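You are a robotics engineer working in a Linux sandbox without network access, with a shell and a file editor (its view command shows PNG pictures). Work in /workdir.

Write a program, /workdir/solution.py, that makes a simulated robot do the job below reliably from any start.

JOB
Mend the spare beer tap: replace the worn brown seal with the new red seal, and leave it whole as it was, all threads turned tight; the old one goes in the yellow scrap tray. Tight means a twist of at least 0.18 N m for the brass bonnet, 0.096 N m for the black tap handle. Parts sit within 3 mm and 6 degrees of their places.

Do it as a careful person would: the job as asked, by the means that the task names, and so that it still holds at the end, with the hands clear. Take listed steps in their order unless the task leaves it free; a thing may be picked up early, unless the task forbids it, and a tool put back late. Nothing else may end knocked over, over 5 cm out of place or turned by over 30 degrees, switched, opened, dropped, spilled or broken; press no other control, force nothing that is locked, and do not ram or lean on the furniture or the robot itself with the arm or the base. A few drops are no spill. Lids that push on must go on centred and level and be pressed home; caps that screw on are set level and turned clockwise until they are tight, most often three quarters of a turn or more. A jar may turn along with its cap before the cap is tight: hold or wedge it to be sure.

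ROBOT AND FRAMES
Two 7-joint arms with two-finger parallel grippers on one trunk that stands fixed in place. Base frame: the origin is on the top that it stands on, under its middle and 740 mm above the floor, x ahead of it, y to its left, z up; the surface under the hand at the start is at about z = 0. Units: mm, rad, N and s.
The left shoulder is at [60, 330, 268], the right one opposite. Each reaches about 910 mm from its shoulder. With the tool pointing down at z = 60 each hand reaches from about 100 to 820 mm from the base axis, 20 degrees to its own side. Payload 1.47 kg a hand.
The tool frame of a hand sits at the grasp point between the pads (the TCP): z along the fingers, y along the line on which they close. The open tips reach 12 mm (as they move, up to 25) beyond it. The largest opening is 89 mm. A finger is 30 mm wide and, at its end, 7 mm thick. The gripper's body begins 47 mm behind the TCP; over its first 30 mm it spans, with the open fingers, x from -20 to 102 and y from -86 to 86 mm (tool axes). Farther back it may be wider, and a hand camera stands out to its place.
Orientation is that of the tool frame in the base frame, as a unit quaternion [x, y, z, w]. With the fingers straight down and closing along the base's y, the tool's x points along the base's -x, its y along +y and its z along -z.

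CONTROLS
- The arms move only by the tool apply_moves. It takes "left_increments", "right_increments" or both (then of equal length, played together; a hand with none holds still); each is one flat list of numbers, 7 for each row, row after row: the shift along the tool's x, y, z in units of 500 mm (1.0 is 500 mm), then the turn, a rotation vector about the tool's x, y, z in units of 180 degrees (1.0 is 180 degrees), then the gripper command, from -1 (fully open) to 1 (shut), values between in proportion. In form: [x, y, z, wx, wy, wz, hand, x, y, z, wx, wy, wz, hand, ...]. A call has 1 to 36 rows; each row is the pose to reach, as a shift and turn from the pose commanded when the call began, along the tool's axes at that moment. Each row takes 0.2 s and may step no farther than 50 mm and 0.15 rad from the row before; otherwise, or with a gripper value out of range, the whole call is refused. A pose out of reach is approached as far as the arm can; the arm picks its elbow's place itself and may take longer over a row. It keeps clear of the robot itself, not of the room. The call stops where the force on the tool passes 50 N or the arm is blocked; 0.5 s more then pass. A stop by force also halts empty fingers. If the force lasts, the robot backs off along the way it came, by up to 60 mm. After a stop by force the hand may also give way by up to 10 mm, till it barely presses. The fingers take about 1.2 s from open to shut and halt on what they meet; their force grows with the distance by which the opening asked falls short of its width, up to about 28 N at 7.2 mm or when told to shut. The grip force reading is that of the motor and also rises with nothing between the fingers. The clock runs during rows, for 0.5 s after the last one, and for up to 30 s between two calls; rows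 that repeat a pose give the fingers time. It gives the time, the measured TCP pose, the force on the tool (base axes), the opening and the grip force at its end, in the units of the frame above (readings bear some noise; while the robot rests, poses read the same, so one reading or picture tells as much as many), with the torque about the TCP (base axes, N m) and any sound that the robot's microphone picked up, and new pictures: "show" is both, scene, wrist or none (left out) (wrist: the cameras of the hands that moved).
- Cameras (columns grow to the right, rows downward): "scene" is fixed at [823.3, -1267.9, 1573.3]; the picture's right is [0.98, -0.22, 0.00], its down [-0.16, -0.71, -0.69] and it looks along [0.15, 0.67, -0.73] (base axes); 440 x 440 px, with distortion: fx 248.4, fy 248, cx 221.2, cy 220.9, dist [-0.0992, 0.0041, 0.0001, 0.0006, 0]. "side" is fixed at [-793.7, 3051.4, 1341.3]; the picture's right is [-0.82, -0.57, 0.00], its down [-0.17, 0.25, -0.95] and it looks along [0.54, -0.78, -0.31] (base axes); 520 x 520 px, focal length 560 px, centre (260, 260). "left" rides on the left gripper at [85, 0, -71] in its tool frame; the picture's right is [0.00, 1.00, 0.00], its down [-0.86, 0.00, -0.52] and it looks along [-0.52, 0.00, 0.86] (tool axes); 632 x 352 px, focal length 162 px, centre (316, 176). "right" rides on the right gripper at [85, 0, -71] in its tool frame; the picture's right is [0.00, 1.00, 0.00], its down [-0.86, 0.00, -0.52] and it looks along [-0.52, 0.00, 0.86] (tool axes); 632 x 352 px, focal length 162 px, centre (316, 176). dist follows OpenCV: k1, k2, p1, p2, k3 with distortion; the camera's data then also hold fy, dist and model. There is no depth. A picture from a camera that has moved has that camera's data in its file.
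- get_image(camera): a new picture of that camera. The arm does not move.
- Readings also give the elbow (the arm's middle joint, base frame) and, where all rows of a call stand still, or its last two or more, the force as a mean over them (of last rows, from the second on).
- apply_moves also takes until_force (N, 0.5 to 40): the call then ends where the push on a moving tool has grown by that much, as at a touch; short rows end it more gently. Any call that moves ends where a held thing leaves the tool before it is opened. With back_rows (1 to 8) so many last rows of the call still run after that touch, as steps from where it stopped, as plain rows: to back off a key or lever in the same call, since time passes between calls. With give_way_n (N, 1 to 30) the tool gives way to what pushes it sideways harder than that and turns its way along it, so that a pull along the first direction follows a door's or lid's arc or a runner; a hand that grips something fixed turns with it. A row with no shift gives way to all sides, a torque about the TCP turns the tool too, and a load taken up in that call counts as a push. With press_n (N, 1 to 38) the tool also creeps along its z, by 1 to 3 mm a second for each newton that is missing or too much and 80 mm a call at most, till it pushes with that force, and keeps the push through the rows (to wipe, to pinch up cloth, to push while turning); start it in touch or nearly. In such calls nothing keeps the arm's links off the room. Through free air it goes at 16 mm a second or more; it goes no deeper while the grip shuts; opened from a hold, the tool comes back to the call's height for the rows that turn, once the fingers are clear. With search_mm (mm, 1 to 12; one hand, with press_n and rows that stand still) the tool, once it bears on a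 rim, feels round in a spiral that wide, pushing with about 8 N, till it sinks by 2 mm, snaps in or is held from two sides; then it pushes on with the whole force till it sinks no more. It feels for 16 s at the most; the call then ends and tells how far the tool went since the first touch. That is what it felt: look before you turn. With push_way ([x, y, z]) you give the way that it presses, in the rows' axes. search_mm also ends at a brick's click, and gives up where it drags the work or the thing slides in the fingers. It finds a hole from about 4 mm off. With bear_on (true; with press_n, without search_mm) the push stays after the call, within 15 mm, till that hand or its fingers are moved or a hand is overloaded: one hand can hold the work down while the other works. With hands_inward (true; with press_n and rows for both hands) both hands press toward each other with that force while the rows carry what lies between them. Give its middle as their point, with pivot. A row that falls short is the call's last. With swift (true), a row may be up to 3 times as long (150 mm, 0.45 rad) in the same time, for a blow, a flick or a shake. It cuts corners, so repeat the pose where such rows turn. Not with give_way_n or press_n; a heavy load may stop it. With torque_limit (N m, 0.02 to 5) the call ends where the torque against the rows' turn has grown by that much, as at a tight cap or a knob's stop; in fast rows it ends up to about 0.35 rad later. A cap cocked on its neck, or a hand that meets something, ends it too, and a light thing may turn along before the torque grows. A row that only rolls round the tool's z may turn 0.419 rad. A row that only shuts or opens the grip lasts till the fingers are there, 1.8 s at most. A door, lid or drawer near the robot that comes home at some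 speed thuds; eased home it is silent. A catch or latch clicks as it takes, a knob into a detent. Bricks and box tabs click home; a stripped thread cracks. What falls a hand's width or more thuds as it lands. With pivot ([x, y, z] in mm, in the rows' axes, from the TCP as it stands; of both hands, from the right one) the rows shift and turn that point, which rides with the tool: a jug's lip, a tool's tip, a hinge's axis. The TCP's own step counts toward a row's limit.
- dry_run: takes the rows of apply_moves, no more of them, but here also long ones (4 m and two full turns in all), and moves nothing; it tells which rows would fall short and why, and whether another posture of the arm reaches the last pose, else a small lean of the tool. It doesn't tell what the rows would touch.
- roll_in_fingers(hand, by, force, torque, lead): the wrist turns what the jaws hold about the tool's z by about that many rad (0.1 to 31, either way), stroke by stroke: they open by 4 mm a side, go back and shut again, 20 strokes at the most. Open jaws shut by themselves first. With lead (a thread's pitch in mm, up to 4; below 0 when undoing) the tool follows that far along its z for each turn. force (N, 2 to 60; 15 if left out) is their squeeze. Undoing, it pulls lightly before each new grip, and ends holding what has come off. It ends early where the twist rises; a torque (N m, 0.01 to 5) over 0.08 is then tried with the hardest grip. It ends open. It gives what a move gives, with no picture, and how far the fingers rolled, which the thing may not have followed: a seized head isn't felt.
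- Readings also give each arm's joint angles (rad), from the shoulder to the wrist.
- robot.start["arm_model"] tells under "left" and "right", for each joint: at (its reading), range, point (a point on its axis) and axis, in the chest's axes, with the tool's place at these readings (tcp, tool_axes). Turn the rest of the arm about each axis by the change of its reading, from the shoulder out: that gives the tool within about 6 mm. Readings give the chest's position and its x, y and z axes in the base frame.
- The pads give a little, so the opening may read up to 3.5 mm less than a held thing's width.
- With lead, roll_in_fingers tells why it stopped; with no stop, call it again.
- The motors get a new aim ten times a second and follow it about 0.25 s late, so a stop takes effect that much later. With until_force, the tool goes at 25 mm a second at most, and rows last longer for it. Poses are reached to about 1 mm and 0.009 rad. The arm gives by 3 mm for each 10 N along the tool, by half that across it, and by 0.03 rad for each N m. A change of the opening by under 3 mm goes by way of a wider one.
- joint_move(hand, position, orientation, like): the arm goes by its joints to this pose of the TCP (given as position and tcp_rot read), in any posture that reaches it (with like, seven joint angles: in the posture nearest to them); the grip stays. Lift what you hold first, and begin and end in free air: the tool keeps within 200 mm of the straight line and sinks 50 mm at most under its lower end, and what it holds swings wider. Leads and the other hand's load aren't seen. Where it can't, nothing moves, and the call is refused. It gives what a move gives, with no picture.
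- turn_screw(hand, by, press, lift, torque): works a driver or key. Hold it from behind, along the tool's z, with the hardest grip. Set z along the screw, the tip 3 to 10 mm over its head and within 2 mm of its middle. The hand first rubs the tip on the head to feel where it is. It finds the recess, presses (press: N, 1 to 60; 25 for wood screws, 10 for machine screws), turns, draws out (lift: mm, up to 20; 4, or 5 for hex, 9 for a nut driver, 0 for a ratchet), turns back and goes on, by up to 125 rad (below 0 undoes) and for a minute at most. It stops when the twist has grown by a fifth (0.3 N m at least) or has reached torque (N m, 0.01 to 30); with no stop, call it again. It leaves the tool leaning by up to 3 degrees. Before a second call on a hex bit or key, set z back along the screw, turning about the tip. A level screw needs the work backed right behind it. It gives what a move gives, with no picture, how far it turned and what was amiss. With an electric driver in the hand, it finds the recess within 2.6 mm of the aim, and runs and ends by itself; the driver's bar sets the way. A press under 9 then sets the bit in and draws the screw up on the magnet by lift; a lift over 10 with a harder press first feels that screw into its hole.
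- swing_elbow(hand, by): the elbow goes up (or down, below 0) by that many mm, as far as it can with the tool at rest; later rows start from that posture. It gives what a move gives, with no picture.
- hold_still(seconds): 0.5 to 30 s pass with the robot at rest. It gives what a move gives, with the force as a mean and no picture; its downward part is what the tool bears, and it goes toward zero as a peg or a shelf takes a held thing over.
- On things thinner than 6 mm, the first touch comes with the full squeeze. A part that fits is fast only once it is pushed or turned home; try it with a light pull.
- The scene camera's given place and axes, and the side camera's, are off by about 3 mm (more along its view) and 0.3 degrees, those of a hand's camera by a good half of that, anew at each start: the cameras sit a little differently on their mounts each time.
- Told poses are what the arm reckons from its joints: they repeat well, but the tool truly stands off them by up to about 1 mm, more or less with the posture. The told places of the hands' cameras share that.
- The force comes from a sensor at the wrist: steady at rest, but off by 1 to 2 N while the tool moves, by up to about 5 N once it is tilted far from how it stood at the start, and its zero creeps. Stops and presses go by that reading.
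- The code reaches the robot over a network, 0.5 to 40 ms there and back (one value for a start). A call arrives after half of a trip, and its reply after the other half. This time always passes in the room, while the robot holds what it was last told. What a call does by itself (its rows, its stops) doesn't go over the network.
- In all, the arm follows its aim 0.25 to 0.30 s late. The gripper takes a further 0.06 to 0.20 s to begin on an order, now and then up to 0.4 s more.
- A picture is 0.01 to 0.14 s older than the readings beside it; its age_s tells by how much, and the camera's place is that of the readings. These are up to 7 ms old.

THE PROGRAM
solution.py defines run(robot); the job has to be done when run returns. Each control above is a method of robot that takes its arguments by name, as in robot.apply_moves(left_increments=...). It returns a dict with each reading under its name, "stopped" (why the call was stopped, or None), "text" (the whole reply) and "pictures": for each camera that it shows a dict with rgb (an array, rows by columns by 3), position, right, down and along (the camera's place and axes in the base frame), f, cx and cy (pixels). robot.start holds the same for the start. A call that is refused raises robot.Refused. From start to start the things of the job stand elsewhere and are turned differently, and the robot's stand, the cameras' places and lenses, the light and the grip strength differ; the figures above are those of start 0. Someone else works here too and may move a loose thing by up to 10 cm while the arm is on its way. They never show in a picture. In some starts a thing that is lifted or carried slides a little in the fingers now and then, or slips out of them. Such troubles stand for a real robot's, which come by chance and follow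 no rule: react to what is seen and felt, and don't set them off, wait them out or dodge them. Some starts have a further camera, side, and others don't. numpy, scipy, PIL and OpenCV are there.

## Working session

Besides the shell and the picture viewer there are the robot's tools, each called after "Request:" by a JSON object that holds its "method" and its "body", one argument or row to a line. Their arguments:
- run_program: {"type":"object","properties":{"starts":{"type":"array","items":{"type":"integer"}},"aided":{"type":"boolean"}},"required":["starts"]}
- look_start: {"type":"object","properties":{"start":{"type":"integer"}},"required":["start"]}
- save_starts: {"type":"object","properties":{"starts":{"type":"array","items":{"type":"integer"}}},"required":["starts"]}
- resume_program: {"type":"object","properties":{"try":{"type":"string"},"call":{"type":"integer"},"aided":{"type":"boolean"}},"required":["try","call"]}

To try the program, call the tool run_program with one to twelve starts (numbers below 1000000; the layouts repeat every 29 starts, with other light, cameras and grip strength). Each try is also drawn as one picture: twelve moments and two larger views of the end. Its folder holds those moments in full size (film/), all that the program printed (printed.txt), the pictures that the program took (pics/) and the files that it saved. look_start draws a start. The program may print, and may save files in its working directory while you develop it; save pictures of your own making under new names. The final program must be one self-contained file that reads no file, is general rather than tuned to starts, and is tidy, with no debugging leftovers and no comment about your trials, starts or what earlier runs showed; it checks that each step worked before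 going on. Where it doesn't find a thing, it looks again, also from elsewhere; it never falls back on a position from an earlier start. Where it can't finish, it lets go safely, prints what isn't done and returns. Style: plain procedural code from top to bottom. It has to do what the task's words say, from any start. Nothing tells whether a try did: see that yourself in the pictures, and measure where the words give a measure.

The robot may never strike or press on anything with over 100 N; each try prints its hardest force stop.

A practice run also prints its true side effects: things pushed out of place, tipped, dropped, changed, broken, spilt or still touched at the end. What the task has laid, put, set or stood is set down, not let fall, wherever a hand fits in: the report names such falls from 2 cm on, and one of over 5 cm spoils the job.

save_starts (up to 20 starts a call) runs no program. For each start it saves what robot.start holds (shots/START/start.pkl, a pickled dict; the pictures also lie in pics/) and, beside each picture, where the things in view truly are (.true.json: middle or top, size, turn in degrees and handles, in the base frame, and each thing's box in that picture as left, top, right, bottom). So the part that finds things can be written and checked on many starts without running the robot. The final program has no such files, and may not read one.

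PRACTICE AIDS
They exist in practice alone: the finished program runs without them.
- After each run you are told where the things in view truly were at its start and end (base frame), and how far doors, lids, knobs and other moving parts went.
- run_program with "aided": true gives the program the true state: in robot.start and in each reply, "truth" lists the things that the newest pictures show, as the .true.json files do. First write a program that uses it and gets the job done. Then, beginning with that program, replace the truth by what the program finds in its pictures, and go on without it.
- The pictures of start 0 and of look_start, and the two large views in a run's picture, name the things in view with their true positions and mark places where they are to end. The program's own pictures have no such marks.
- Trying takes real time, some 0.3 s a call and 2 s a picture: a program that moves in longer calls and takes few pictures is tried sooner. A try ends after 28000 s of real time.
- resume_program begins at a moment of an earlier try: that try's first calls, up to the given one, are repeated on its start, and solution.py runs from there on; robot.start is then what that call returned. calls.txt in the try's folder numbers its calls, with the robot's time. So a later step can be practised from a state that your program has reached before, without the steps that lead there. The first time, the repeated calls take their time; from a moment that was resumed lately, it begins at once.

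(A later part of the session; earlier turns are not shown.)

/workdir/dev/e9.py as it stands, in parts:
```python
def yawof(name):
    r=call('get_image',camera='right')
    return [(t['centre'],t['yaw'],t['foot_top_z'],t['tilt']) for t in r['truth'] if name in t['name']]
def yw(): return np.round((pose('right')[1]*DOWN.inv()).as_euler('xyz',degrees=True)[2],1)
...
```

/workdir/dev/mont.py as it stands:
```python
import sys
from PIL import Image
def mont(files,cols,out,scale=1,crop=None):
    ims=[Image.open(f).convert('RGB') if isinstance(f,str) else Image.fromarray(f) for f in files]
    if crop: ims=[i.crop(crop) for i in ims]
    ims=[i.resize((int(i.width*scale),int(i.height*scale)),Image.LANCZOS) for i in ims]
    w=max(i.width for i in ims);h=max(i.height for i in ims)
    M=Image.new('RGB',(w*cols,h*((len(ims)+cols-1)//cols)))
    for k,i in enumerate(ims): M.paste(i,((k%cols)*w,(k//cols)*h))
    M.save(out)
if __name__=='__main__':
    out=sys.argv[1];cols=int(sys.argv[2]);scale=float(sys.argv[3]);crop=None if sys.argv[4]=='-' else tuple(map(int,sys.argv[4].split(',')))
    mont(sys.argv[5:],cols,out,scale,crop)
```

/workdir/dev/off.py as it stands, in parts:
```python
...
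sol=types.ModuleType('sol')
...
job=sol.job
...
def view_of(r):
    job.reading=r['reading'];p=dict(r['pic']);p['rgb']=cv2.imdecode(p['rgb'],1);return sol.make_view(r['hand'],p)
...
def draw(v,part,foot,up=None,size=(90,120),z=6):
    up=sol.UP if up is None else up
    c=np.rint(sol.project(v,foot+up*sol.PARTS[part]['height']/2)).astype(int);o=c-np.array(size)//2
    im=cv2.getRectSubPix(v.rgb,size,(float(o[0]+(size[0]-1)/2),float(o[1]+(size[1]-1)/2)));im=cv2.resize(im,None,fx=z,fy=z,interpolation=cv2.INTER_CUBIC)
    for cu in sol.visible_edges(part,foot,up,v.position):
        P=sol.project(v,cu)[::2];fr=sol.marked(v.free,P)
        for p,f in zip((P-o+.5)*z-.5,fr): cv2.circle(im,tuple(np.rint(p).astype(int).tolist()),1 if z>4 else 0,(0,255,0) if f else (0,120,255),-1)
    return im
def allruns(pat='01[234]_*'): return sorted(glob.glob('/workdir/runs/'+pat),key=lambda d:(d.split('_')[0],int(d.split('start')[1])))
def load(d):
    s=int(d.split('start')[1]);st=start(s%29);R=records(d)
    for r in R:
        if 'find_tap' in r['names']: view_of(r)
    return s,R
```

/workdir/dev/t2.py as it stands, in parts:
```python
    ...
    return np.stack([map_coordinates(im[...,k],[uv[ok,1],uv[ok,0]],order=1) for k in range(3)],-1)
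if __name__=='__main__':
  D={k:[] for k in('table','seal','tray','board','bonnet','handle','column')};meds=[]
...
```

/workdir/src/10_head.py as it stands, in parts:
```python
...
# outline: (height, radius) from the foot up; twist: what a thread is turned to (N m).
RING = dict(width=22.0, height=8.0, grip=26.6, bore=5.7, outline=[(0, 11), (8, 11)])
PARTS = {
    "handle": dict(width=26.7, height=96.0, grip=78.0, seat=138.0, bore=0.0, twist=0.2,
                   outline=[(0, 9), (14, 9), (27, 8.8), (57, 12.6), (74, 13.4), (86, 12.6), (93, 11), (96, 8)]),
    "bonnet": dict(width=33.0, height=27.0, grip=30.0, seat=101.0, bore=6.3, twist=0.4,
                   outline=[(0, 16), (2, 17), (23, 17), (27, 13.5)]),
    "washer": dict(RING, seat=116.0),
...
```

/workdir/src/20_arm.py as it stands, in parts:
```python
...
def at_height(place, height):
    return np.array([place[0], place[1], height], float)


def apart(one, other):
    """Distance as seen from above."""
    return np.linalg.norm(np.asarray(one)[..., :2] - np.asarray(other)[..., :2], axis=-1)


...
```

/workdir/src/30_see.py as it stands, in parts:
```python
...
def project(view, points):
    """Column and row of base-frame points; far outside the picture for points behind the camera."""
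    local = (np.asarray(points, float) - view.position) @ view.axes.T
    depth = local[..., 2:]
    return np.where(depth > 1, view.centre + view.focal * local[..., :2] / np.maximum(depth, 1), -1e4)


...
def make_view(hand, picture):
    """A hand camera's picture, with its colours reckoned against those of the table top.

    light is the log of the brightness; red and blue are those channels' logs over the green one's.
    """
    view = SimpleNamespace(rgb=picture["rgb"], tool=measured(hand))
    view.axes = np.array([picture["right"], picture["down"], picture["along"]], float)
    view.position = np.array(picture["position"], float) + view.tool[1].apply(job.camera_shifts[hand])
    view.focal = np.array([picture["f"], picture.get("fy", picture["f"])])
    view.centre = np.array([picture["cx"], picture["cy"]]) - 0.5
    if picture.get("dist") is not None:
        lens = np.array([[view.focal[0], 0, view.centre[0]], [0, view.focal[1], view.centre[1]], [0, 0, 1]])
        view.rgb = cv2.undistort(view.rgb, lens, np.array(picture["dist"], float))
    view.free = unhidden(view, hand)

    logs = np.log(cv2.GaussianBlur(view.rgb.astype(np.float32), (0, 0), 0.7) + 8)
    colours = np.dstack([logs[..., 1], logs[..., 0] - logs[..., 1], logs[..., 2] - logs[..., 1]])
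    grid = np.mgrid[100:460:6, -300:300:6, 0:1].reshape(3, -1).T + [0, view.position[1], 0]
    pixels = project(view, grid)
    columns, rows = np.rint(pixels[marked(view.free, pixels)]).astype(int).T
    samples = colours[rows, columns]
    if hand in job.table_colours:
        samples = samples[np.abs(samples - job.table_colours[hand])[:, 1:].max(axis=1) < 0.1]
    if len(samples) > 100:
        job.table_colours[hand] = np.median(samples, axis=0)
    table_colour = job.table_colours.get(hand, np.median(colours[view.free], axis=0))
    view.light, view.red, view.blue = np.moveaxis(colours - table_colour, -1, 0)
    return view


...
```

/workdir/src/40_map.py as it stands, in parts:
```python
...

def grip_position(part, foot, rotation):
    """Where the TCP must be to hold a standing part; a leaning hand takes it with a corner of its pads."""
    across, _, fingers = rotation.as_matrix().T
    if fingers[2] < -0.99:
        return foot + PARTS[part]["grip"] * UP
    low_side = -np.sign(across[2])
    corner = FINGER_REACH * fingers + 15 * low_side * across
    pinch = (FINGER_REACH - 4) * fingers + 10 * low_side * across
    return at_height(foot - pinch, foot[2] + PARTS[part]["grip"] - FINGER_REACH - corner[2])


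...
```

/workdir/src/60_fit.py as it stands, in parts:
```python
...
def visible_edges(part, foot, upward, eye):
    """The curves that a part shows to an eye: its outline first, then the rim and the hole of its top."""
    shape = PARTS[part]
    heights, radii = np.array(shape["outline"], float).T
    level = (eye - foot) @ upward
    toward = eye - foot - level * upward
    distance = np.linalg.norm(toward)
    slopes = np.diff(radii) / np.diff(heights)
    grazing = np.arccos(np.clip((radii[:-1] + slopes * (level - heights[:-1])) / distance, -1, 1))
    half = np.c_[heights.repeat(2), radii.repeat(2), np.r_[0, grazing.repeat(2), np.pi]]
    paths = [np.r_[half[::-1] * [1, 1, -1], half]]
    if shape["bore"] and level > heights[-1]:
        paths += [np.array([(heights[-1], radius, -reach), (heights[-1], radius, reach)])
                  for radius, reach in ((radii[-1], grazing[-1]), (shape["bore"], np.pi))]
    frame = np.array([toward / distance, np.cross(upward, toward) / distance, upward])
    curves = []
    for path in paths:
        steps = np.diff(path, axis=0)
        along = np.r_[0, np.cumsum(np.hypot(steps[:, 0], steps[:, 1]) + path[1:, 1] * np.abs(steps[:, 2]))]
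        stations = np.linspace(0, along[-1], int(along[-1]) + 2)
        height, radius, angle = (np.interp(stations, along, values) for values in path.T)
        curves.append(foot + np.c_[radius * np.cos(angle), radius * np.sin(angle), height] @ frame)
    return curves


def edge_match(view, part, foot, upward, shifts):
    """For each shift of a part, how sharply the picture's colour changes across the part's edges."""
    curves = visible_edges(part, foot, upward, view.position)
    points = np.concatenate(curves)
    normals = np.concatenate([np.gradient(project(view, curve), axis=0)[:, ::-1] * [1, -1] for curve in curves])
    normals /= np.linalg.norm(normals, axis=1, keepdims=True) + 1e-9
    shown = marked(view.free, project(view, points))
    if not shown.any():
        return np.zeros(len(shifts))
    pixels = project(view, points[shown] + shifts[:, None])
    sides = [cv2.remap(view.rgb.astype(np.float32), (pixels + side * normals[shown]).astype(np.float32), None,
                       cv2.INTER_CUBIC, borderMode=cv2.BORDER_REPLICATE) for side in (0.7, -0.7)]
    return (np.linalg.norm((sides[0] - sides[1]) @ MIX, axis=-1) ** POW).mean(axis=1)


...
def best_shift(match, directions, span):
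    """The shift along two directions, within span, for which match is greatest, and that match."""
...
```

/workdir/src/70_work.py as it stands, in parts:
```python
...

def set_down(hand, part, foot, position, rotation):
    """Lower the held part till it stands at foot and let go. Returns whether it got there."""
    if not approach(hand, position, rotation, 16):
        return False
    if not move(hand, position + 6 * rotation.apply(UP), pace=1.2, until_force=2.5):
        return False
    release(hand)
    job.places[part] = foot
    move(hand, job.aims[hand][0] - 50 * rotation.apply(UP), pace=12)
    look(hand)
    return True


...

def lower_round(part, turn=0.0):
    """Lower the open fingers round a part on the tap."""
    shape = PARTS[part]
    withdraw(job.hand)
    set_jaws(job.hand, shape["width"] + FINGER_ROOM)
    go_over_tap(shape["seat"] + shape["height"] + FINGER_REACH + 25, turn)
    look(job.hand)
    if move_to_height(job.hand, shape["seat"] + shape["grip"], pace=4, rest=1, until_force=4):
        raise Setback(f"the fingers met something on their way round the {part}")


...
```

View /workdir/view/a.png

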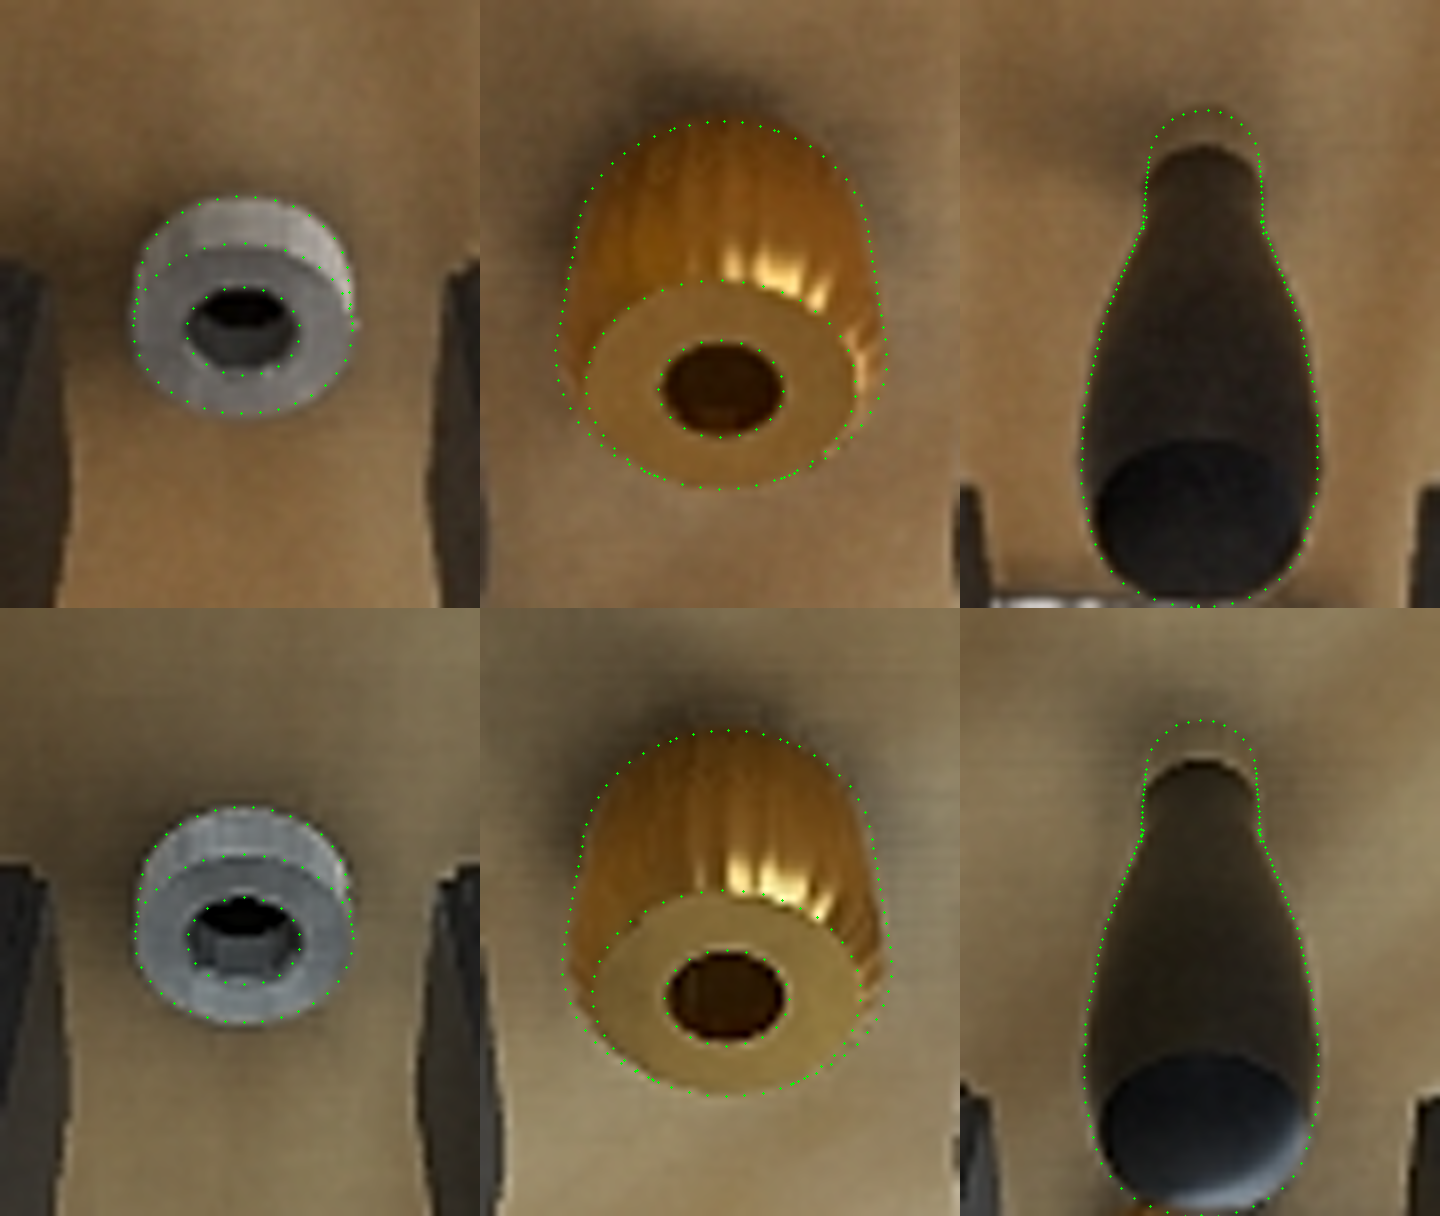

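```bash
cd /workdir && sed -i 's/cv2.remap(view.rgb.astype(np.float32), /cv2.remap(view.tones, /' src/60_fit.py && sed -i 's/^    logs = np.log(cv2.GaussianBlur(view.rgb.astype(np.float32), (0, 0), 0.7) + 8)/    view.tones = cv2.GaussianBlur(view.rgb.astype(np.float32), (0, 0), 0.6)\n    logs = np.log(view.tones + 8)/' src/30_see.py && cd dev && cat > t8.py <<'E'
from off import *
from scipy import optimize
from types import SimpleNamespace
XY=np.eye(3)[:2]
sol.PARTS['handle']['outline']=[(14,8.6),(27,8.8),(57,12.4),(74,13.3),(86,12.6),(94,11.3)]
sol.PARTS['bonnet']['outline']=[(0,16.5),(20,16.5),(27,13.5)];sol.PARTS['bonnet']['bore']=6.0
D=[]
for d in allruns():
    s,R=load(d);V={}
    for part in('washer','bonnet','handle'):
        rs=[r for r in R if r['part']==part and r['names'][-2]=='calib' and part in r['truth']]
        if len(rs)<6: continue
        c=np.array([r['truth'][part]['centre'] for r in rs])
        if np.ptp(c,axis=0).max()>0 or sol.apart(c[0],rs[0]['reading'][rs[0]['hand']+'_position'])>5: continue
        vs=[]
        for r in rs:
            v=view_of(r);o=np.array([256,70])
            v=SimpleNamespace(tones=v.tones[70:230,256:376].copy(),free=v.free[70:230,256:376].copy(),rgb=v.rgb[70:230,256:376].copy(),centre=v.centre-o,focal=v.focal,axes=v.axes,position=v.position,p0=v.position,R=v.tool[1].as_matrix(),P=v.tool[0]);vs.append(v)
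        V[part]=[vs,sol.at_height(c[0],0),c[0]]
    D.append(dict(s=s,V=V,shift=np.zeros(3)))
def fitrun(e):
    for it in range(3):
        A=[];b=[];parts=list(e['V'])
        for k,p in enumerate(parts):
            vs,foot,_=e['V'][p]
            for v in vs:
                v.position=v.p0+v.R@e['shift']
                sh,sc=sol.best_shift(lambda S:sol.edge_match(v,p,foot,sol.UP,S),XY,4 if it==0 else 1.5)
                ray=foot+sol.UP*sol.PARTS[p]['height']*0.7-v.position
                J=(np.eye(3)-np.outer(ray/ray[2],sol.UP))[:2]@v.R
                row=np.zeros((2,3+2*len(parts)));row[:,:3]=-J;row[:,3+2*k:5+2*k]=np.eye(2);A.append(row);b.append(sh[:2]);v.res=v.R.T@sh
        if it==2: break
        x=np.linalg.lstsq(np.concatenate(A),np.concatenate(b),rcond=None)[0];e['shift']=e['shift']+x[:3]
        for k,p in enumerate(parts): e['V'][p][1]=e['V'][p][1]+np.r_[x[3+2*k:5+2*k],0]
def report():
    for p in('washer','bonnet','handle'):
        for k,n in((0,'far'),(1,'near')):
            r=np.array([v.res for e in D if p in e['V'] for v in e['V'][p][0][k::2]]);print(p,n,len(r),r.mean(0)[:2],r.std(0)[:2],np.abs(r).max(0)[:2])
    S=np.array([e['shift'] for e in D]);print('shift',S.mean(0),S.std(0))
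def total(p): return -np.mean([sol.edge_match(v,p,e['V'][p][1],sol.UP,np.zeros((1,3)))[0] for e in D if p in e['V'] for v in e['V'][p][0]])
def setp(p,x):
    S=sol.PARTS[p]
    if p=='washer': S['outline']=[(0,x[0]),(8,x[0])];S['bore']=x[1]
    if p=='bonnet': S['outline']=[(0,x[0]),(x[1],x[2]),(x[5],x[3])];S['bore']=x[4]
    if p=='handle': S['outline']=[(x[6],x[0]),(x[8],x[1]),(57,x[2]),(74,x[3]),(86,x[4]),(x[7],x[5])]
X=dict(washer=[11,5.7],bonnet=[16.5,20,16.5,13.5,6,27],handle=[8.6,8.8,12.4,13.3,12.6,11.3,14,94,27])
D=[e for e in D if e['V']]
for it in range(3):
    for e in D: fitrun(e)
    report()
    if it==2: break
    for p in X:
        def f(x): setp(p,x);return total(p)
        x0=np.array(X[p],float)
        r=optimize.minimize(f,x0,method='Nelder-Mead',options=dict(initial_simplex=np.r_[[x0],x0+0.4*np.eye(len(x0))],maxfev=200,xatol=0.03,fatol=1e-3));X[p]=r.x;setp(p,r.x);print(p,r.x,r.fun,flush=True)
pickle.dump(D,open('/tmp/D.pkl','wb'))
for e in D: print(e['s'],e['shift'],[np.round((V[1]-V[2])[:2],1).tolist() for V in e['V'].values()])
E
time python3 t8.py
```

```text
washer far 39 [-0.07 -0.02] [0.18 0.16] [0.55 0.41]
washer near 39 [ 0.09 -0.01] [0.16 0.18] [0.39 0.43]
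bonnet far 48 [-0.54  0.03] [0.19 0.13] [0.87 0.32]
bonnet near 48 [-0.22  0.02] [0.24 0.15] [0.71 0.56]
handle far 66 [ 0.15 -0.01] [0.28 0.14] [1.38 0.36]
handle near 66 [ 0.29 -0.01] [0.45 0.14] [1.16 0.31]
shift [-0.33 -0.18  0.24] [1.4  1.15 2.04]
washer [11.18  5.42] -8.302184881049223
bonnet [16.22 20.34 16.61 13.33  5.89 27.35] -5.511384273459561
handle [ 8.48  8.49 12.29 13.16 12.55 10.54 15.06 93.43 28.28] -7.422430310128257
washer far 39 [-0.   -0.01] [0.13 0.15] [0.33 0.36]
washer near 39 [ 0.02 -0.03] [0.15 0.16] [0.31 0.37]
bonnet far 48 [-0.2   0.01] [0.13 0.13] [0.42 0.35]
bonnet near 48 [-0.07  0.02] [0.17 0.13] [0.49 0.32]
handle far 66 [ 0.05 -0.  ] [0.18 0.12] [0.46 0.31]
handle near 66 [0.13 0.  ] [0.17 0.15] [0.5  0.39]
shift [ 0.28 -0.17 -0.71] [1.23 1.16 1.83]
washer [11.27  5.42] -8.338823224682763
bonnet [16.39 20.65 16.58 13.47  6.05 27.65] -5.551543511908643
handle [ 8.7   8.59 12.47 13.26 12.69 10.6  14.56 93.48 28.33] -7.491645234689679
washer far 39 [ 0.04 -0.02] [0.12 0.16] [0.41 0.43]
washer near 39 [-0.02 -0.02] [0.14 0.16] [0.27 0.41]
bonnet far 48 [-0.08  0.02] [0.12 0.12] [0.32 0.25]
bonnet near 48 [0.   0.02] [0.16 0.14] [0.35 0.38]
handle far 66 [ 0.01 -0.  ] [0.17 0.12] [0.51 0.29]
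handle near 66 [ 0.01 -0.  ] [0.15 0.13] [0.44 0.33]
shift [ 0.56 -0.17 -1.06] [1.21 1.16 1.81]
0 [ 0.3  -0.85  0.32] [[-0.2, 0.5], [0.3, 0.4]]
1 [ 0.03 -0.57  1.27] [[1.2, -0.3], [1.2, 0.1]]
2 [ 1.08 -0.03 -3.19] [[0.4, -0.7], [0.2, -0.5]]
3 [-1.25  1.42  0.72] [[0.3, 0.3]]
4 [ 0.65 -0.2  -1.84] [[0.7, 0.0]]
5 [ 0.85  0.24 -0.15] [[-0.9, 0.5], [-1.2, 0.9]]
6 [ 0.75 -0.28 -1.66] [[-0.5, 0.0]]
7 [ 2.42 -0.46 -2.45] [[0.9, 0.9]]
8 [ 0.89  3.11 -3.03] [[-0.4, -0.2]]
9 [ 2.05 -1.18 -2.6 ] [[1.0, -0.5], [0.7, 0.4]]
10 [ 1.08  1.3  -3.77] [[0.0, 0.3], [0.3, 0.1], [-0.8, -0.5]]
11 [ 1.11  0.83 -0.78] [[0.8, 0.3], [1.1, 0.4], [0.8, 0.3]]
12 [ 0.41  1.45 -4.75] [[-0.4, -0.1], [-0.3, -0.2]]
13 [-1.8  -0.55 -1.25] [[-0.7, 0.7], [-0.1, 0.2]]
14 [-0.61 -1.57  1.02] [[1.2, -0.2], [1.2, -0.1], [1.6, -0.9]]
15 [ 2.05 -1.54  1.51] [[-0.5, -0.8], [-0.4, -0.5], [-1.3, -1.1]]
16 [-1.26 -0.87 -0.79] [[0.4, 0.3], [0.1, 0.3], [-0.1, 0.0]]
17 [ 0.37 -1.33  0.46] [[-0.1, -0.4]]
18 [ 2.7  -0.41 -2.75] [[-0.5, -0.3], [0.3, -0.3], [-0.5, -0.3]]
19 [ 0.34 -2.2  -0.67] [[0.2, -1.1], [0.2, -1.1]]
20 [-0.81  0.35 -0.63] [[0.2, -0.4], [0.8, -0.4], [0.4, 0.1]]
21 [ 1.47  1.01 -3.06] [[-0.2, 0.0]]
22 [ 2.26 -1.12 -1.49] [[0.7, -0.8], [0.8, -1.1], [0.2, -0.5]]
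23 [ 0.19 -0.08  0.58] [[0.1, 0.1], [0.2, 0.0]]
26 [-1.34 -0.69  2.45] [[1.0, 0.1], [0.8, 0.5]]
real	0m42.918s
user	0m42.074s
sys	0m0.924s
```

```bash
cd /workdir && python3 - <<'E'
def sub(f,a,b):
    s=open(f).read();assert a in s,(f,a[:40]);open(f,'w').write(s.replace(a,b))
sub('src/10_head.py','bore=5.7, outline=[(0, 11), (8, 11)]','bore=5.4, outline=[(0, 11.2), (8, 11.2)]')
sub('src/10_head.py','[(0, 9), (14, 9), (27, 8.8), (57, 12.6), (74, 13.4), (86, 12.6), (93, 11), (96, 8)]','[(15, 8.5), (28, 8.5), (57, 12.3), (74, 13.2), (86, 12.6), (93.4, 10.5)]')
sub('src/10_head.py','[(0, 16), (2, 17), (23, 17), (27, 13.5)]','[(0, 16.3), (20.4, 16.6), (27.5, 13.4)]')
sub('src/10_head.py','bore=6.3','bore=6.0')
E
cd dev; sed -i '/^sol.PARTS/d; s/^for it in range(3):$/for it in (2,):/' t8.py; python3 t8.py | head -7; cat > t9.py <<'E'
from off import *
from scipy.spatial.transform import Rotation
XY=np.eye(3)[:2];D={e['s']:e for e in pickle.load(open('/tmp/D.pkl','rb'))};E=[];CAL={}
for d in allruns():
    s,R=load(d)
    a=[r for r in R if r['part']=='bonnet' and r['names'][-2]=='lower_round'][:1];b=[r for r in R if r['part']=='bonnet' and r['names'][-2]=='tighten'][:1]
    if not b or s not in D: continue
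    axis=sol.at_height(b[0]['axis'],101);A=[];B=[]
    for r in a+b:
        v=view_of(r);sh,sc=sol.best_shift(lambda S:sol.edge_match(v,'bonnet',axis,sol.UP,S),XY,7)
        ray=axis+sol.UP*22-v.position;A.append((np.eye(3)-np.outer(ray/ray[2],sol.UP))[:2]@v.tool[1].as_matrix());B.append(-sh[:2])
    x=np.linalg.lstsq(np.concatenate(A+[0.15*np.eye(3)]),np.concatenate(B+[np.zeros(3)]),rcond=None)[0];CAL[s]=x
    e=x-D[s]['shift'];eff=[e[0]+e[2]*85/(71+z) for z in(0,22,36,60)]
    print(s,x,D[s]['shift'],np.array(eff),round(e[1],2));E.append(eff+[e[1]])
print(np.mean(E,0),np.std(E,0))
E
python3 t9.py
```

```text
washer far 39 [ 0.01 -0.01] [0.14 0.16] [0.46 0.45]
washer near 39 [ 0.01 -0.01] [0.16 0.17] [0.33 0.37]
bonnet far 48 [-0.16  0.02] [0.13 0.12] [0.37 0.26]
bonnet near 48 [-0.03  0.03] [0.16 0.14] [0.35 0.38]
handle far 66 [ 0.08 -0.01] [0.23 0.13] [1.19 0.31]
handle near 66 [ 0.06 -0.  ] [0.16 0.14] [0.44 0.3 ]
shift [ 0.4  -0.17 -0.88] [1.27 1.16 1.98]
0 [-1.25 -0.74  1.38] [-0.07 -0.85  0.84] [-0.52 -0.68 -0.74 -0.82] 0.12
1 [-1.54 -0.34  2.16] [-0.32 -0.55  1.81] [-0.81 -0.91 -0.95 -1.  ] 0.21
2 [-0.75 -0.04 -1.9 ] [ 1.04 -0.05 -3.14] [-0.3  -0.66 -0.8  -0.98] 0.0
3 [-1.76  1.47  0.66] [-1.19  1.37  0.54] [-0.43 -0.47 -0.48 -0.5 ] 0.1
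4 [ 0.71  0.47 -2.08] [ 0.49 -0.18 -1.91] [0.02 0.06 0.08 0.11] 0.65
5 [ 1.23 -0.09 -0.5 ] [0.46 0.24 0.44] [-0.35 -0.08  0.03  0.17] -0.33
6 [ 1.4  -0.34 -2.04] [ 0.2  -0.3  -0.96] [-0.09  0.21  0.34  0.5 ] -0.03
7 [ 1.71 -0.69 -1.79] [ 2.36 -0.41 -2.26] [-0.09 -0.22 -0.28 -0.35] -0.28
9 [ 1.25 -1.65 -2.15] [ 1.85 -1.16 -2.31] [-0.4  -0.45 -0.47 -0.49] -0.49
12 [-0.04  1.23 -3.69] [ 0.23  1.43 -4.47] [0.66 0.44 0.35 0.23] -0.2
13 [-1.66 -0.33 -1.35] [-2.08 -0.55 -0.82] [-0.21 -0.06 -0.    0.08] 0.22
15 [ 1.83 -1.91  1.18] [ 1.81 -1.54  1.82] [-0.74 -0.56 -0.48 -0.39] -0.37
18 [ 2.12 -0.63 -2.35] [ 2.48 -0.38 -2.42] [-0.27 -0.29 -0.3  -0.31] -0.25
19 [-1.06 -1.88 -0.4 ] [ 0.07 -2.2  -0.37] [-1.16 -1.15 -1.15 -1.14] 0.32
20 [-0.57  0.74 -1.55] [-0.92  0.34 -0.51] [-0.9  -0.6  -0.48 -0.33] 0.39
22 [ 0.79 -0.17 -0.67] [ 2.21 -1.11 -1.45] [-0.49 -0.71 -0.8  -0.92] 0.94
23 [ 0.16 -0.07 -0.01] [-0.1  -0.07  0.92] [-0.86 -0.59 -0.48 -0.34] -0.0
26 [-2.1  -0.17  2.59] [-1.48 -0.69  2.66] [-0.7  -0.68 -0.68 -0.67] 0.51
[-0.43 -0.41 -0.4  -0.4   0.08] [0.41 0.39 0.42 0.46 0.37]
```

```bash
cd /workdir/dev; cat > t10.py <<'E'
from off import *
from scipy.spatial.transform import Rotation
from types import SimpleNamespace
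D={e['s']:e for e in pickle.load(open('/tmp/D.pkl','rb'))};H=[]
for d in allruns():
    s,R=load(d)
    if s not in D: continue
    for r in R:
        p=r['held']
        if p and r['names'][-2] in('take_off','put_on','pick_up') and p in r['truth'] and r['hand']==R[0]['hand']:
            job.camera_shifts[r['hand']]=D[s]['shift'];v=view_of(r);P,Q=v.tool;sh=sol.PARTS[p]
            bias=np.mean([(V[1]-V[2])*[1,1,0] for V in D[s]['V'].values()],0)
            e=Q.inv().apply(np.array(r['truth'][p]['centre'])+bias-P)-[0,0,sh['grip']-sh['height']/2];o=np.array([256,70])
            v=SimpleNamespace(**{k:getattr(v,k)[70:300,256:376].copy() for k in('tones','free','rgb','light','red','blue')},centre=v.centre-o,focal=v.focal,axes=v.axes,position=v.position,tool=v.tool)
            H.append((s,r['n'],p,r['names'][-2],e,r['truth'][p]['tilt'],v))
pickle.dump(H,open('/tmp/H.pkl','wb'))
E
python3 t10.py; cat > t11.py <<'E'
from off import *
H=pickle.load(open('/tmp/H.pkl','rb'))
def fit(v,p,tilts):
    P,Q=v.tool;sh=sol.PARTS[p];M=Q.as_matrix();best=None
    for t in tilts:
        up=M@[np.sin(t),0,-np.cos(t)];pinch={'handle':74,'bonnet':13}.get(p,4);foot=P+M[:,2]*(sh['grip']-pinch)-up*pinch
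        s,sc=sol.best_shift(lambda S:sol.edge_match(v,p,foot,up,S),M.T[[0,2]],8)
        if best is None or sc>best[0]: best=sc,M.T@s,t,foot+s,up
    return best
if __name__=='__main__':
  ims=[]
  for p in sol.PARTS:
    for tilts in([0],np.radians(np.arange(-6,7,2 if p!='handle' else 1))):
        E=[]
        for s,n,q,w,e,tl,v in H:
            if q!=p or abs(e[0])>7 or w=='pick_up': continue
            sc,x,t,foot,up=fit(v,p,tilts);E.append([x[0]-e[0],x[2]-e[2],np.degrees(t),sc])
            if len(tilts)==1 and (np.abs(E[-1][:2]).max()>2.2 or abs(e[2])>2.5): print('  ',s,n,w,e,x,round(sc,1));ims.append(draw(v,p,foot,up,z=3,size=(66,130)))
        E=np.array(E);print(p,len(tilts),len(E),E.mean(0),E.std(0),np.abs(E).max(0),E[:,3].min())
  mont(ims[:24],8,'/workdir/view/a.png')
E
time python3 t11.py
```

```text
   3 348 put_on [-0.99 -0.11  0.5 ] [ 4.5 -0.  -8.3] 7.0
   4 53 take_off [0.18 0.7  0.3 ] [-2. -0.  4.] 6.8
   4 346 put_on [0.59 0.96 0.1 ] [-0.9  0.   3.1] 6.1
   5 53 take_off [ 0.52 -0.43  0.4 ] [-2.3 -0.   4.1] 7.3
   5 343 put_on [-0.03 -0.34  0.  ] [-2.9  0.   3.9] 7.3
   6 53 take_off [-0.07 -0.21  0.1 ] [-1.5  0.   4. ] 8.1
   6 398 put_on [-0.8  -0.17  0.8 ] [-2.   0.   4.4] 8.4
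   9 335 put_on [ 0.65 -0.86 -0.2 ] [-1.5  0.   2.8] 7.5
   21 53 take_off [0.2  0.04 0.3 ] [ 1.7  0.  -2.3] 6.6
   23 53 take_off [ 0.16 -0.14 -0.1 ] [ 3.4 -0.  -4.6] 7.7
   26 53 take_off [ 0.59  1.08 -0.2 ] [-0.5  0.   2. ] 6.2
handle 1 43 [ 0.48 -0.07  0.    7.32] [1.54 2.24 0.   0.74] [5.49 8.8  0.   9.13] 6.110300817145302
handle 13 43 [ 1.37 -0.45  0.12  7.36] [3.25 2.52 2.34 0.73] [8.94 6.   6.   9.2 ] 6.181833235847254
   10 131 take_off [0.18 0.3  4.6 ] [-0.7  0.   4.9] 7.2
   21 131 take_off [-0.24  0.59  0.6 ] [ 0.5 -0.  -1.7] 7.0
bonnet 1 43 [ 0.26 -0.13  0.    6.86] [0.72 0.75 0.   0.89] [1.89 2.3  0.   8.37] 5.311439424848043
bonnet 7 43 [ 0.29 -0.15  0.    6.86] [0.74 0.74 0.43 0.89] [1.89 2.3  2.   8.37] 5.311439424848043
   2 248 put_on [-0.8   0.46  0.1 ] [ 1.9  0.  -3.8] 5.2
   3 261 put_on [ 0.3  -0.38  0.3 ] [ 1.3 -0.  -2. ] 6.4
   5 174 take_off [-0.14 -0.26 -0.3 ] [ 7.5 -0.  -2. ] 5.0
   9 174 take_off [ 0.16  0.13 -0.9 ] [ 1.5 -0.  -3.1] 5.9
   12 174 take_off [ 0.57  0.   -0.9 ] [ 2.2 -0.  -3.6] 6.0
   13 174 take_off [ 0.15 -0.12 -0.7 ] [ 7.9 -0.  -2.5] 5.6
   14 298 put_on [ 1.36  0.13 -0.6 ] [ 3.2 -0.  -3.5] 7.2
   16 174 take_off [ 0.31 -0.29 -0.5 ] [ 2.6 -0.  -3.2] 6.7
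   16 272 put_on [ 0.3  -0.09  3.  ] [ 4.8 -0.   5.1] 5.9
   19 166 take_off [0.71 1.26 0.2 ] [ 2.2  0.  -2.3] 5.5
   20 174 take_off [ 0.65  0.67 -0.2 ] [ 2.3  0.  -2.6] 6.4
   23 166 take_off [-0.33 -0.48 -0.2 ] [ 1.  -0.  -2.4] 7.4
washer 1 44 [ 1.2  -1.17  0.    6.09] [1.72 1.2  0.   0.71] [7.75 3.9  0.   7.73] 4.970705897207343
washer 7 44 [ 1.08 -1.04  0.09  6.1 ] [1.31 1.53 1.35 0.7 ] [4.84 3.9  4.   7.73] 5.036320137018207
worn seal 1 24 [-0.3   0.32  0.    6.73] [0.68 0.92 0.   0.92] [1.58 2.01 0.   8.96] 5.62098146122717
worn seal 7 24 [-2.81  3.05  5.42  6.99] [0.95 1.2  0.91 0.98] [4.58 5.   6.   9.33] 5.810377377843209
   4 227 put_on [ 0.56 -0.22 -0.3 ] [3.9 0.  2. ] 4.7
   5 231 put_on [-0.4  -0.11 -2.9 ] [-2.2  0.  -0.8] 6.3
new seal 1 20 [-0.23  0.21  0.    6.78] [1.07 1.12 0.   1.01] [3.34 2.3  0.   8.98] 4.704118876974829
new seal 7 20 [-2.1   2.22  3.2   6.9 ] [0.93 1.63 1.47 1.03] [4.88 7.3  6.   9.13] 4.812279271949622
real	0m25.510s
user	0m26.031s
sys	0m3.838s
```

View /workdir/view/a.png

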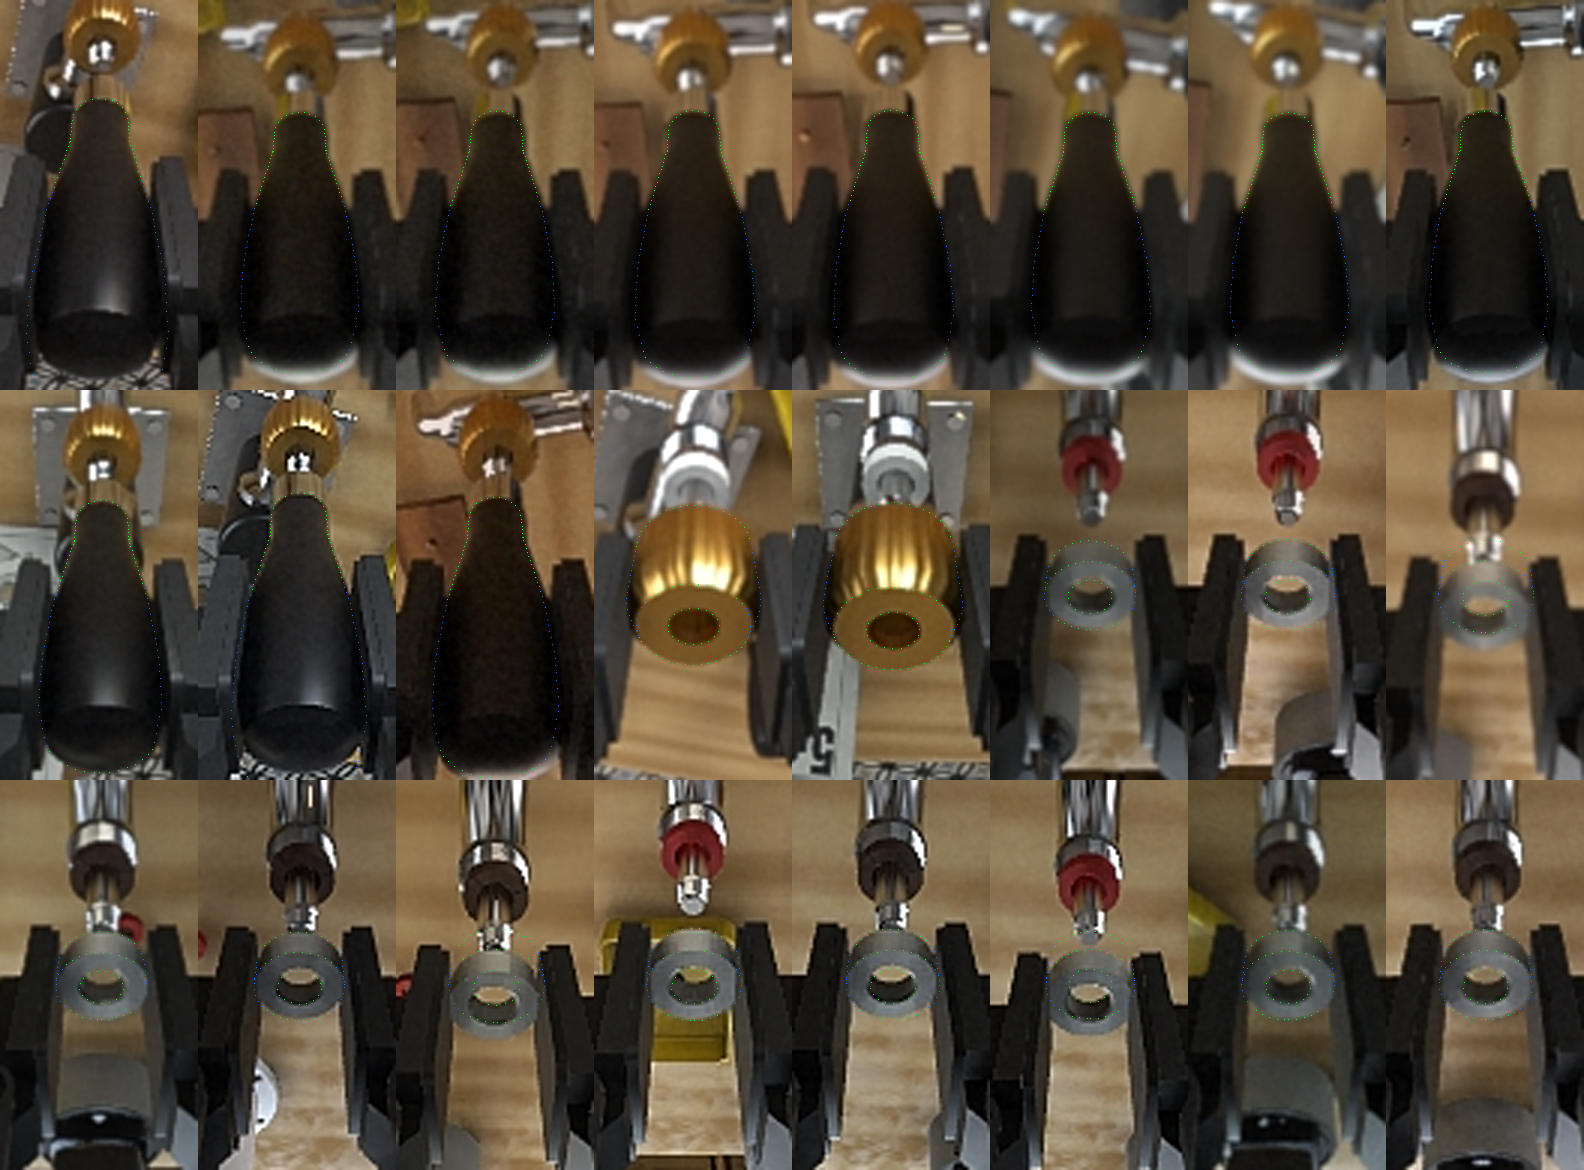

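```bash
cd /workdir && python3 - <<'E'
def sub(f,a,b):
    s=open(f).read();assert a in s,(f,a[:40]);open(f,'w').write(s.replace(a,b))
sub('src/60_fit.py','''        paths += [np.array([(heights[-1], radius, -reach), (heights[-1], radius, reach)])
                  for radius, reach in ((radii[-1], grazing[-1]), (shape["bore"], np.pi))]
''','''        top, bore = heights[-1], shape["bore"]
        paths += [np.array([(top, radii[-1], -grazing[-1]), (top, radii[-1], grazing[-1])]),
                  np.array([(top, bore, -np.pi), (top, bore, np.pi)])]
        through = np.arccos(min(top * distance / level / (2 * bore), 1))
        if through:
            paths.append(np.array([(0, bore, np.pi - through), (0, bore, np.pi + through)]))
''')
E
cd dev; python3 t8.py | head -7; python3 t10.py; cat > t11.py <<'E'
from off import *
H=pickle.load(open('/tmp/H.pkl','rb'))
for p in sol.PARTS:
    E=[]
    for s,n,q,w,e,tl,v in H:
        if q!=p or abs(e[0])>7 or w=='pick_up': continue
        P,Q=v.tool;sh=sol.PARTS[p];t=np.arange(-8,12,0.25)
        z=t[sol.edge_match(v,p,P+Q.apply([0,0,sh['grip']]),sol.UP,-t[:,None]*sol.UP).argmax()];E.append((z,w=='take_off'))
        if abs(z)>2: print('   ',s,n,w,e,z)
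    E=np.array(E);print(p,[(round(E[E[:,1]==k,0].mean(),2),round(E[E[:,1]==k,0].std(),2)) for k in set(E[:,1])])
E
python3 t11.py; cd ..; for d in runs/01[234]_*; do echo -n "${d#runs/}: "; grep "PIC . bonnet:\(put_on\|screw_on\)" $d/trace.txt | grep -o "yaw [-0-9]*" | cut -c5- | awk 'NR==1{a=$1}NR>1{printf "%d ",a-$1}'; echo -n "| "; done
```

```text
washer far 39 [ 0.   -0.01] [0.12 0.15] [0.32 0.43]
washer near 39 [-0.03 -0.02] [0.14 0.17] [0.27 0.41]
bonnet far 48 [-0.16  0.02] [0.13 0.12] [0.37 0.26]
bonnet near 48 [-0.02  0.03] [0.16 0.14] [0.4  0.38]
handle far 66 [ 0.07 -0.01] [0.23 0.13] [1.19 0.32]
handle near 66 [0.08 0.  ] [0.15 0.14] [0.32 0.3 ]
shift [ 0.38 -0.17 -0.82] [1.29 1.16 1.99]
    4 346 put_on [0.59 0.96 0.1 ] 2.5
    6 53 take_off [-0.07 -0.21  0.1 ] 3.0
handle [(np.float64(0.33), np.float64(0.77)), (np.float64(0.47), np.float64(0.82))]
    10 131 take_off [0.17 0.3  4.6 ] 4.25
bonnet [(np.float64(-0.1), np.float64(0.57)), (np.float64(0.33), np.float64(1.04))]
    16 272 put_on [ 0.29 -0.08  3.  ] 3.25
washer [(np.float64(-0.31), np.float64(1.21)), (np.float64(-0.54), np.float64(0.74))]
worn seal [(np.float64(-0.34), np.float64(0.61))]
    2 223 put_on [-0.56  0.46 -0.1 ] -2.25
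    5 231 put_on [-0.4  -0.11 -2.9 ] -3.25
new seal [(np.float64(-0.69), np.float64(1.07))]
012_start0: 3 15 17 17 | 012_start1: 2 12 15 15 | 013_start10: | 013_start11: | 013_start12: 3 12 14 14 | 013_start13: 8 12 16 17 | 013_start2: 2 13 14 14 | 013_start3: 2 13 15 15 | 013_start4: 3 12 16 17 | 013_start5: 2 11 13 13 | 013_start6: -4 13 14 14 | 013_start7: 1 12 14 14 | 013_start8: | 013_start9: -2 13 15 15 | 014_start14: | 014_start15: 8 13 14 | 014_start16: | 014_start17: | 014_start18: 3 14 14 | 014_start19: 6 15 15 | 014_start20: 7 14 15 | 014_start21: | 014_start22: 11 17 17 | 014_start23: 2 13 13 | 014_start25: | 014_start26: 9 14 14 | 
```

```bash
cd /workdir/dev; cat > t12.py <<'E'
from off import *
S={p:[] for p in list(sol.PARTS)+['bonnet top','table']};ims=[]
D={e['s']:e for e in pickle.load(open('/tmp/D.pkl','rb'))}
for d in allruns():
    s,R=load(d)
    if s not in D: continue
    for p in sol.PARTS:
        rs=[r for r in R if r['part']==p and r['names'][-2] in('set_down','pick_up') and not r['held'] and p in r['truth'] and r['hand']==R[0]['hand']][:1]
        for r in rs:
            job.camera_shifts[r['hand']]=D[s]['shift'];v=view_of(r);t=r['truth'][p];foot=sol.at_height(t['centre'],t['foot_top_z'][0])
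            sh,_=sol.best_shift(lambda S:sol.edge_match(v,p,foot,sol.UP,S),np.eye(3)[:2],2);foot=foot+sh
            o=sol.project(v,sol.visible_edges(p,foot,sol.UP,v.position)[0]);m=np.zeros(v.free.shape,np.uint8);cv2.fillPoly(m,[np.rint(o).astype(np.int32)],1)
            inn=sol.ndimage.binary_erosion(m,iterations=2);out=sol.ndimage.binary_dilation(m,iterations=9)&~sol.ndimage.binary_dilation(m,iterations=2)&v.free
            C=np.dstack([v.light,v.red,v.blue]);S[p].append(C[inn])
            if p!='worn seal': S['table'].append(C[out])
            if p=='bonnet':
                a=np.linspace(0,6.28,40);px=np.rint(sol.project(v,foot+np.c_[10*np.cos(a),10*np.sin(a),0*a+27.5])).astype(int);S['bonnet top'].append(C[px[:,1],px[:,0]])
import matplotlib;matplotlib.use('Agg');import matplotlib.pyplot as plt
f,ax=plt.subplots(1,2,figsize=(16,8));rng=np.random.default_rng(0)
for p,c in zip(S,['k','orange','c','brown','r','m','g']):
    X=np.concatenate(S[p]);X=X[rng.permutation(len(X))[:2500]];ax[0].plot(X[:,1],X[:,2],'.',ms=2,c=c,label=p);ax[1].plot(X[:,1],X[:,0],'.',ms=2,c=c)
ax[0].legend();ax[0].grid();ax[1].grid();ax[0].set_title('red/blue');ax[1].set_title('red/light');plt.tight_layout();plt.savefig('/workdir/view/a.png',dpi=90)
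E
python3 t12.py
```

```text
Traceback (most recent call last):
  File "/workdir/dev/t12.py", line 18, in <module>
    import matplotlib;matplotlib.use('Agg');import matplotlib.pyplot as plt
    ^^^^^^^^^^^^^^^^^
ModuleNotFoundError: No module named 'matplotlib'
```

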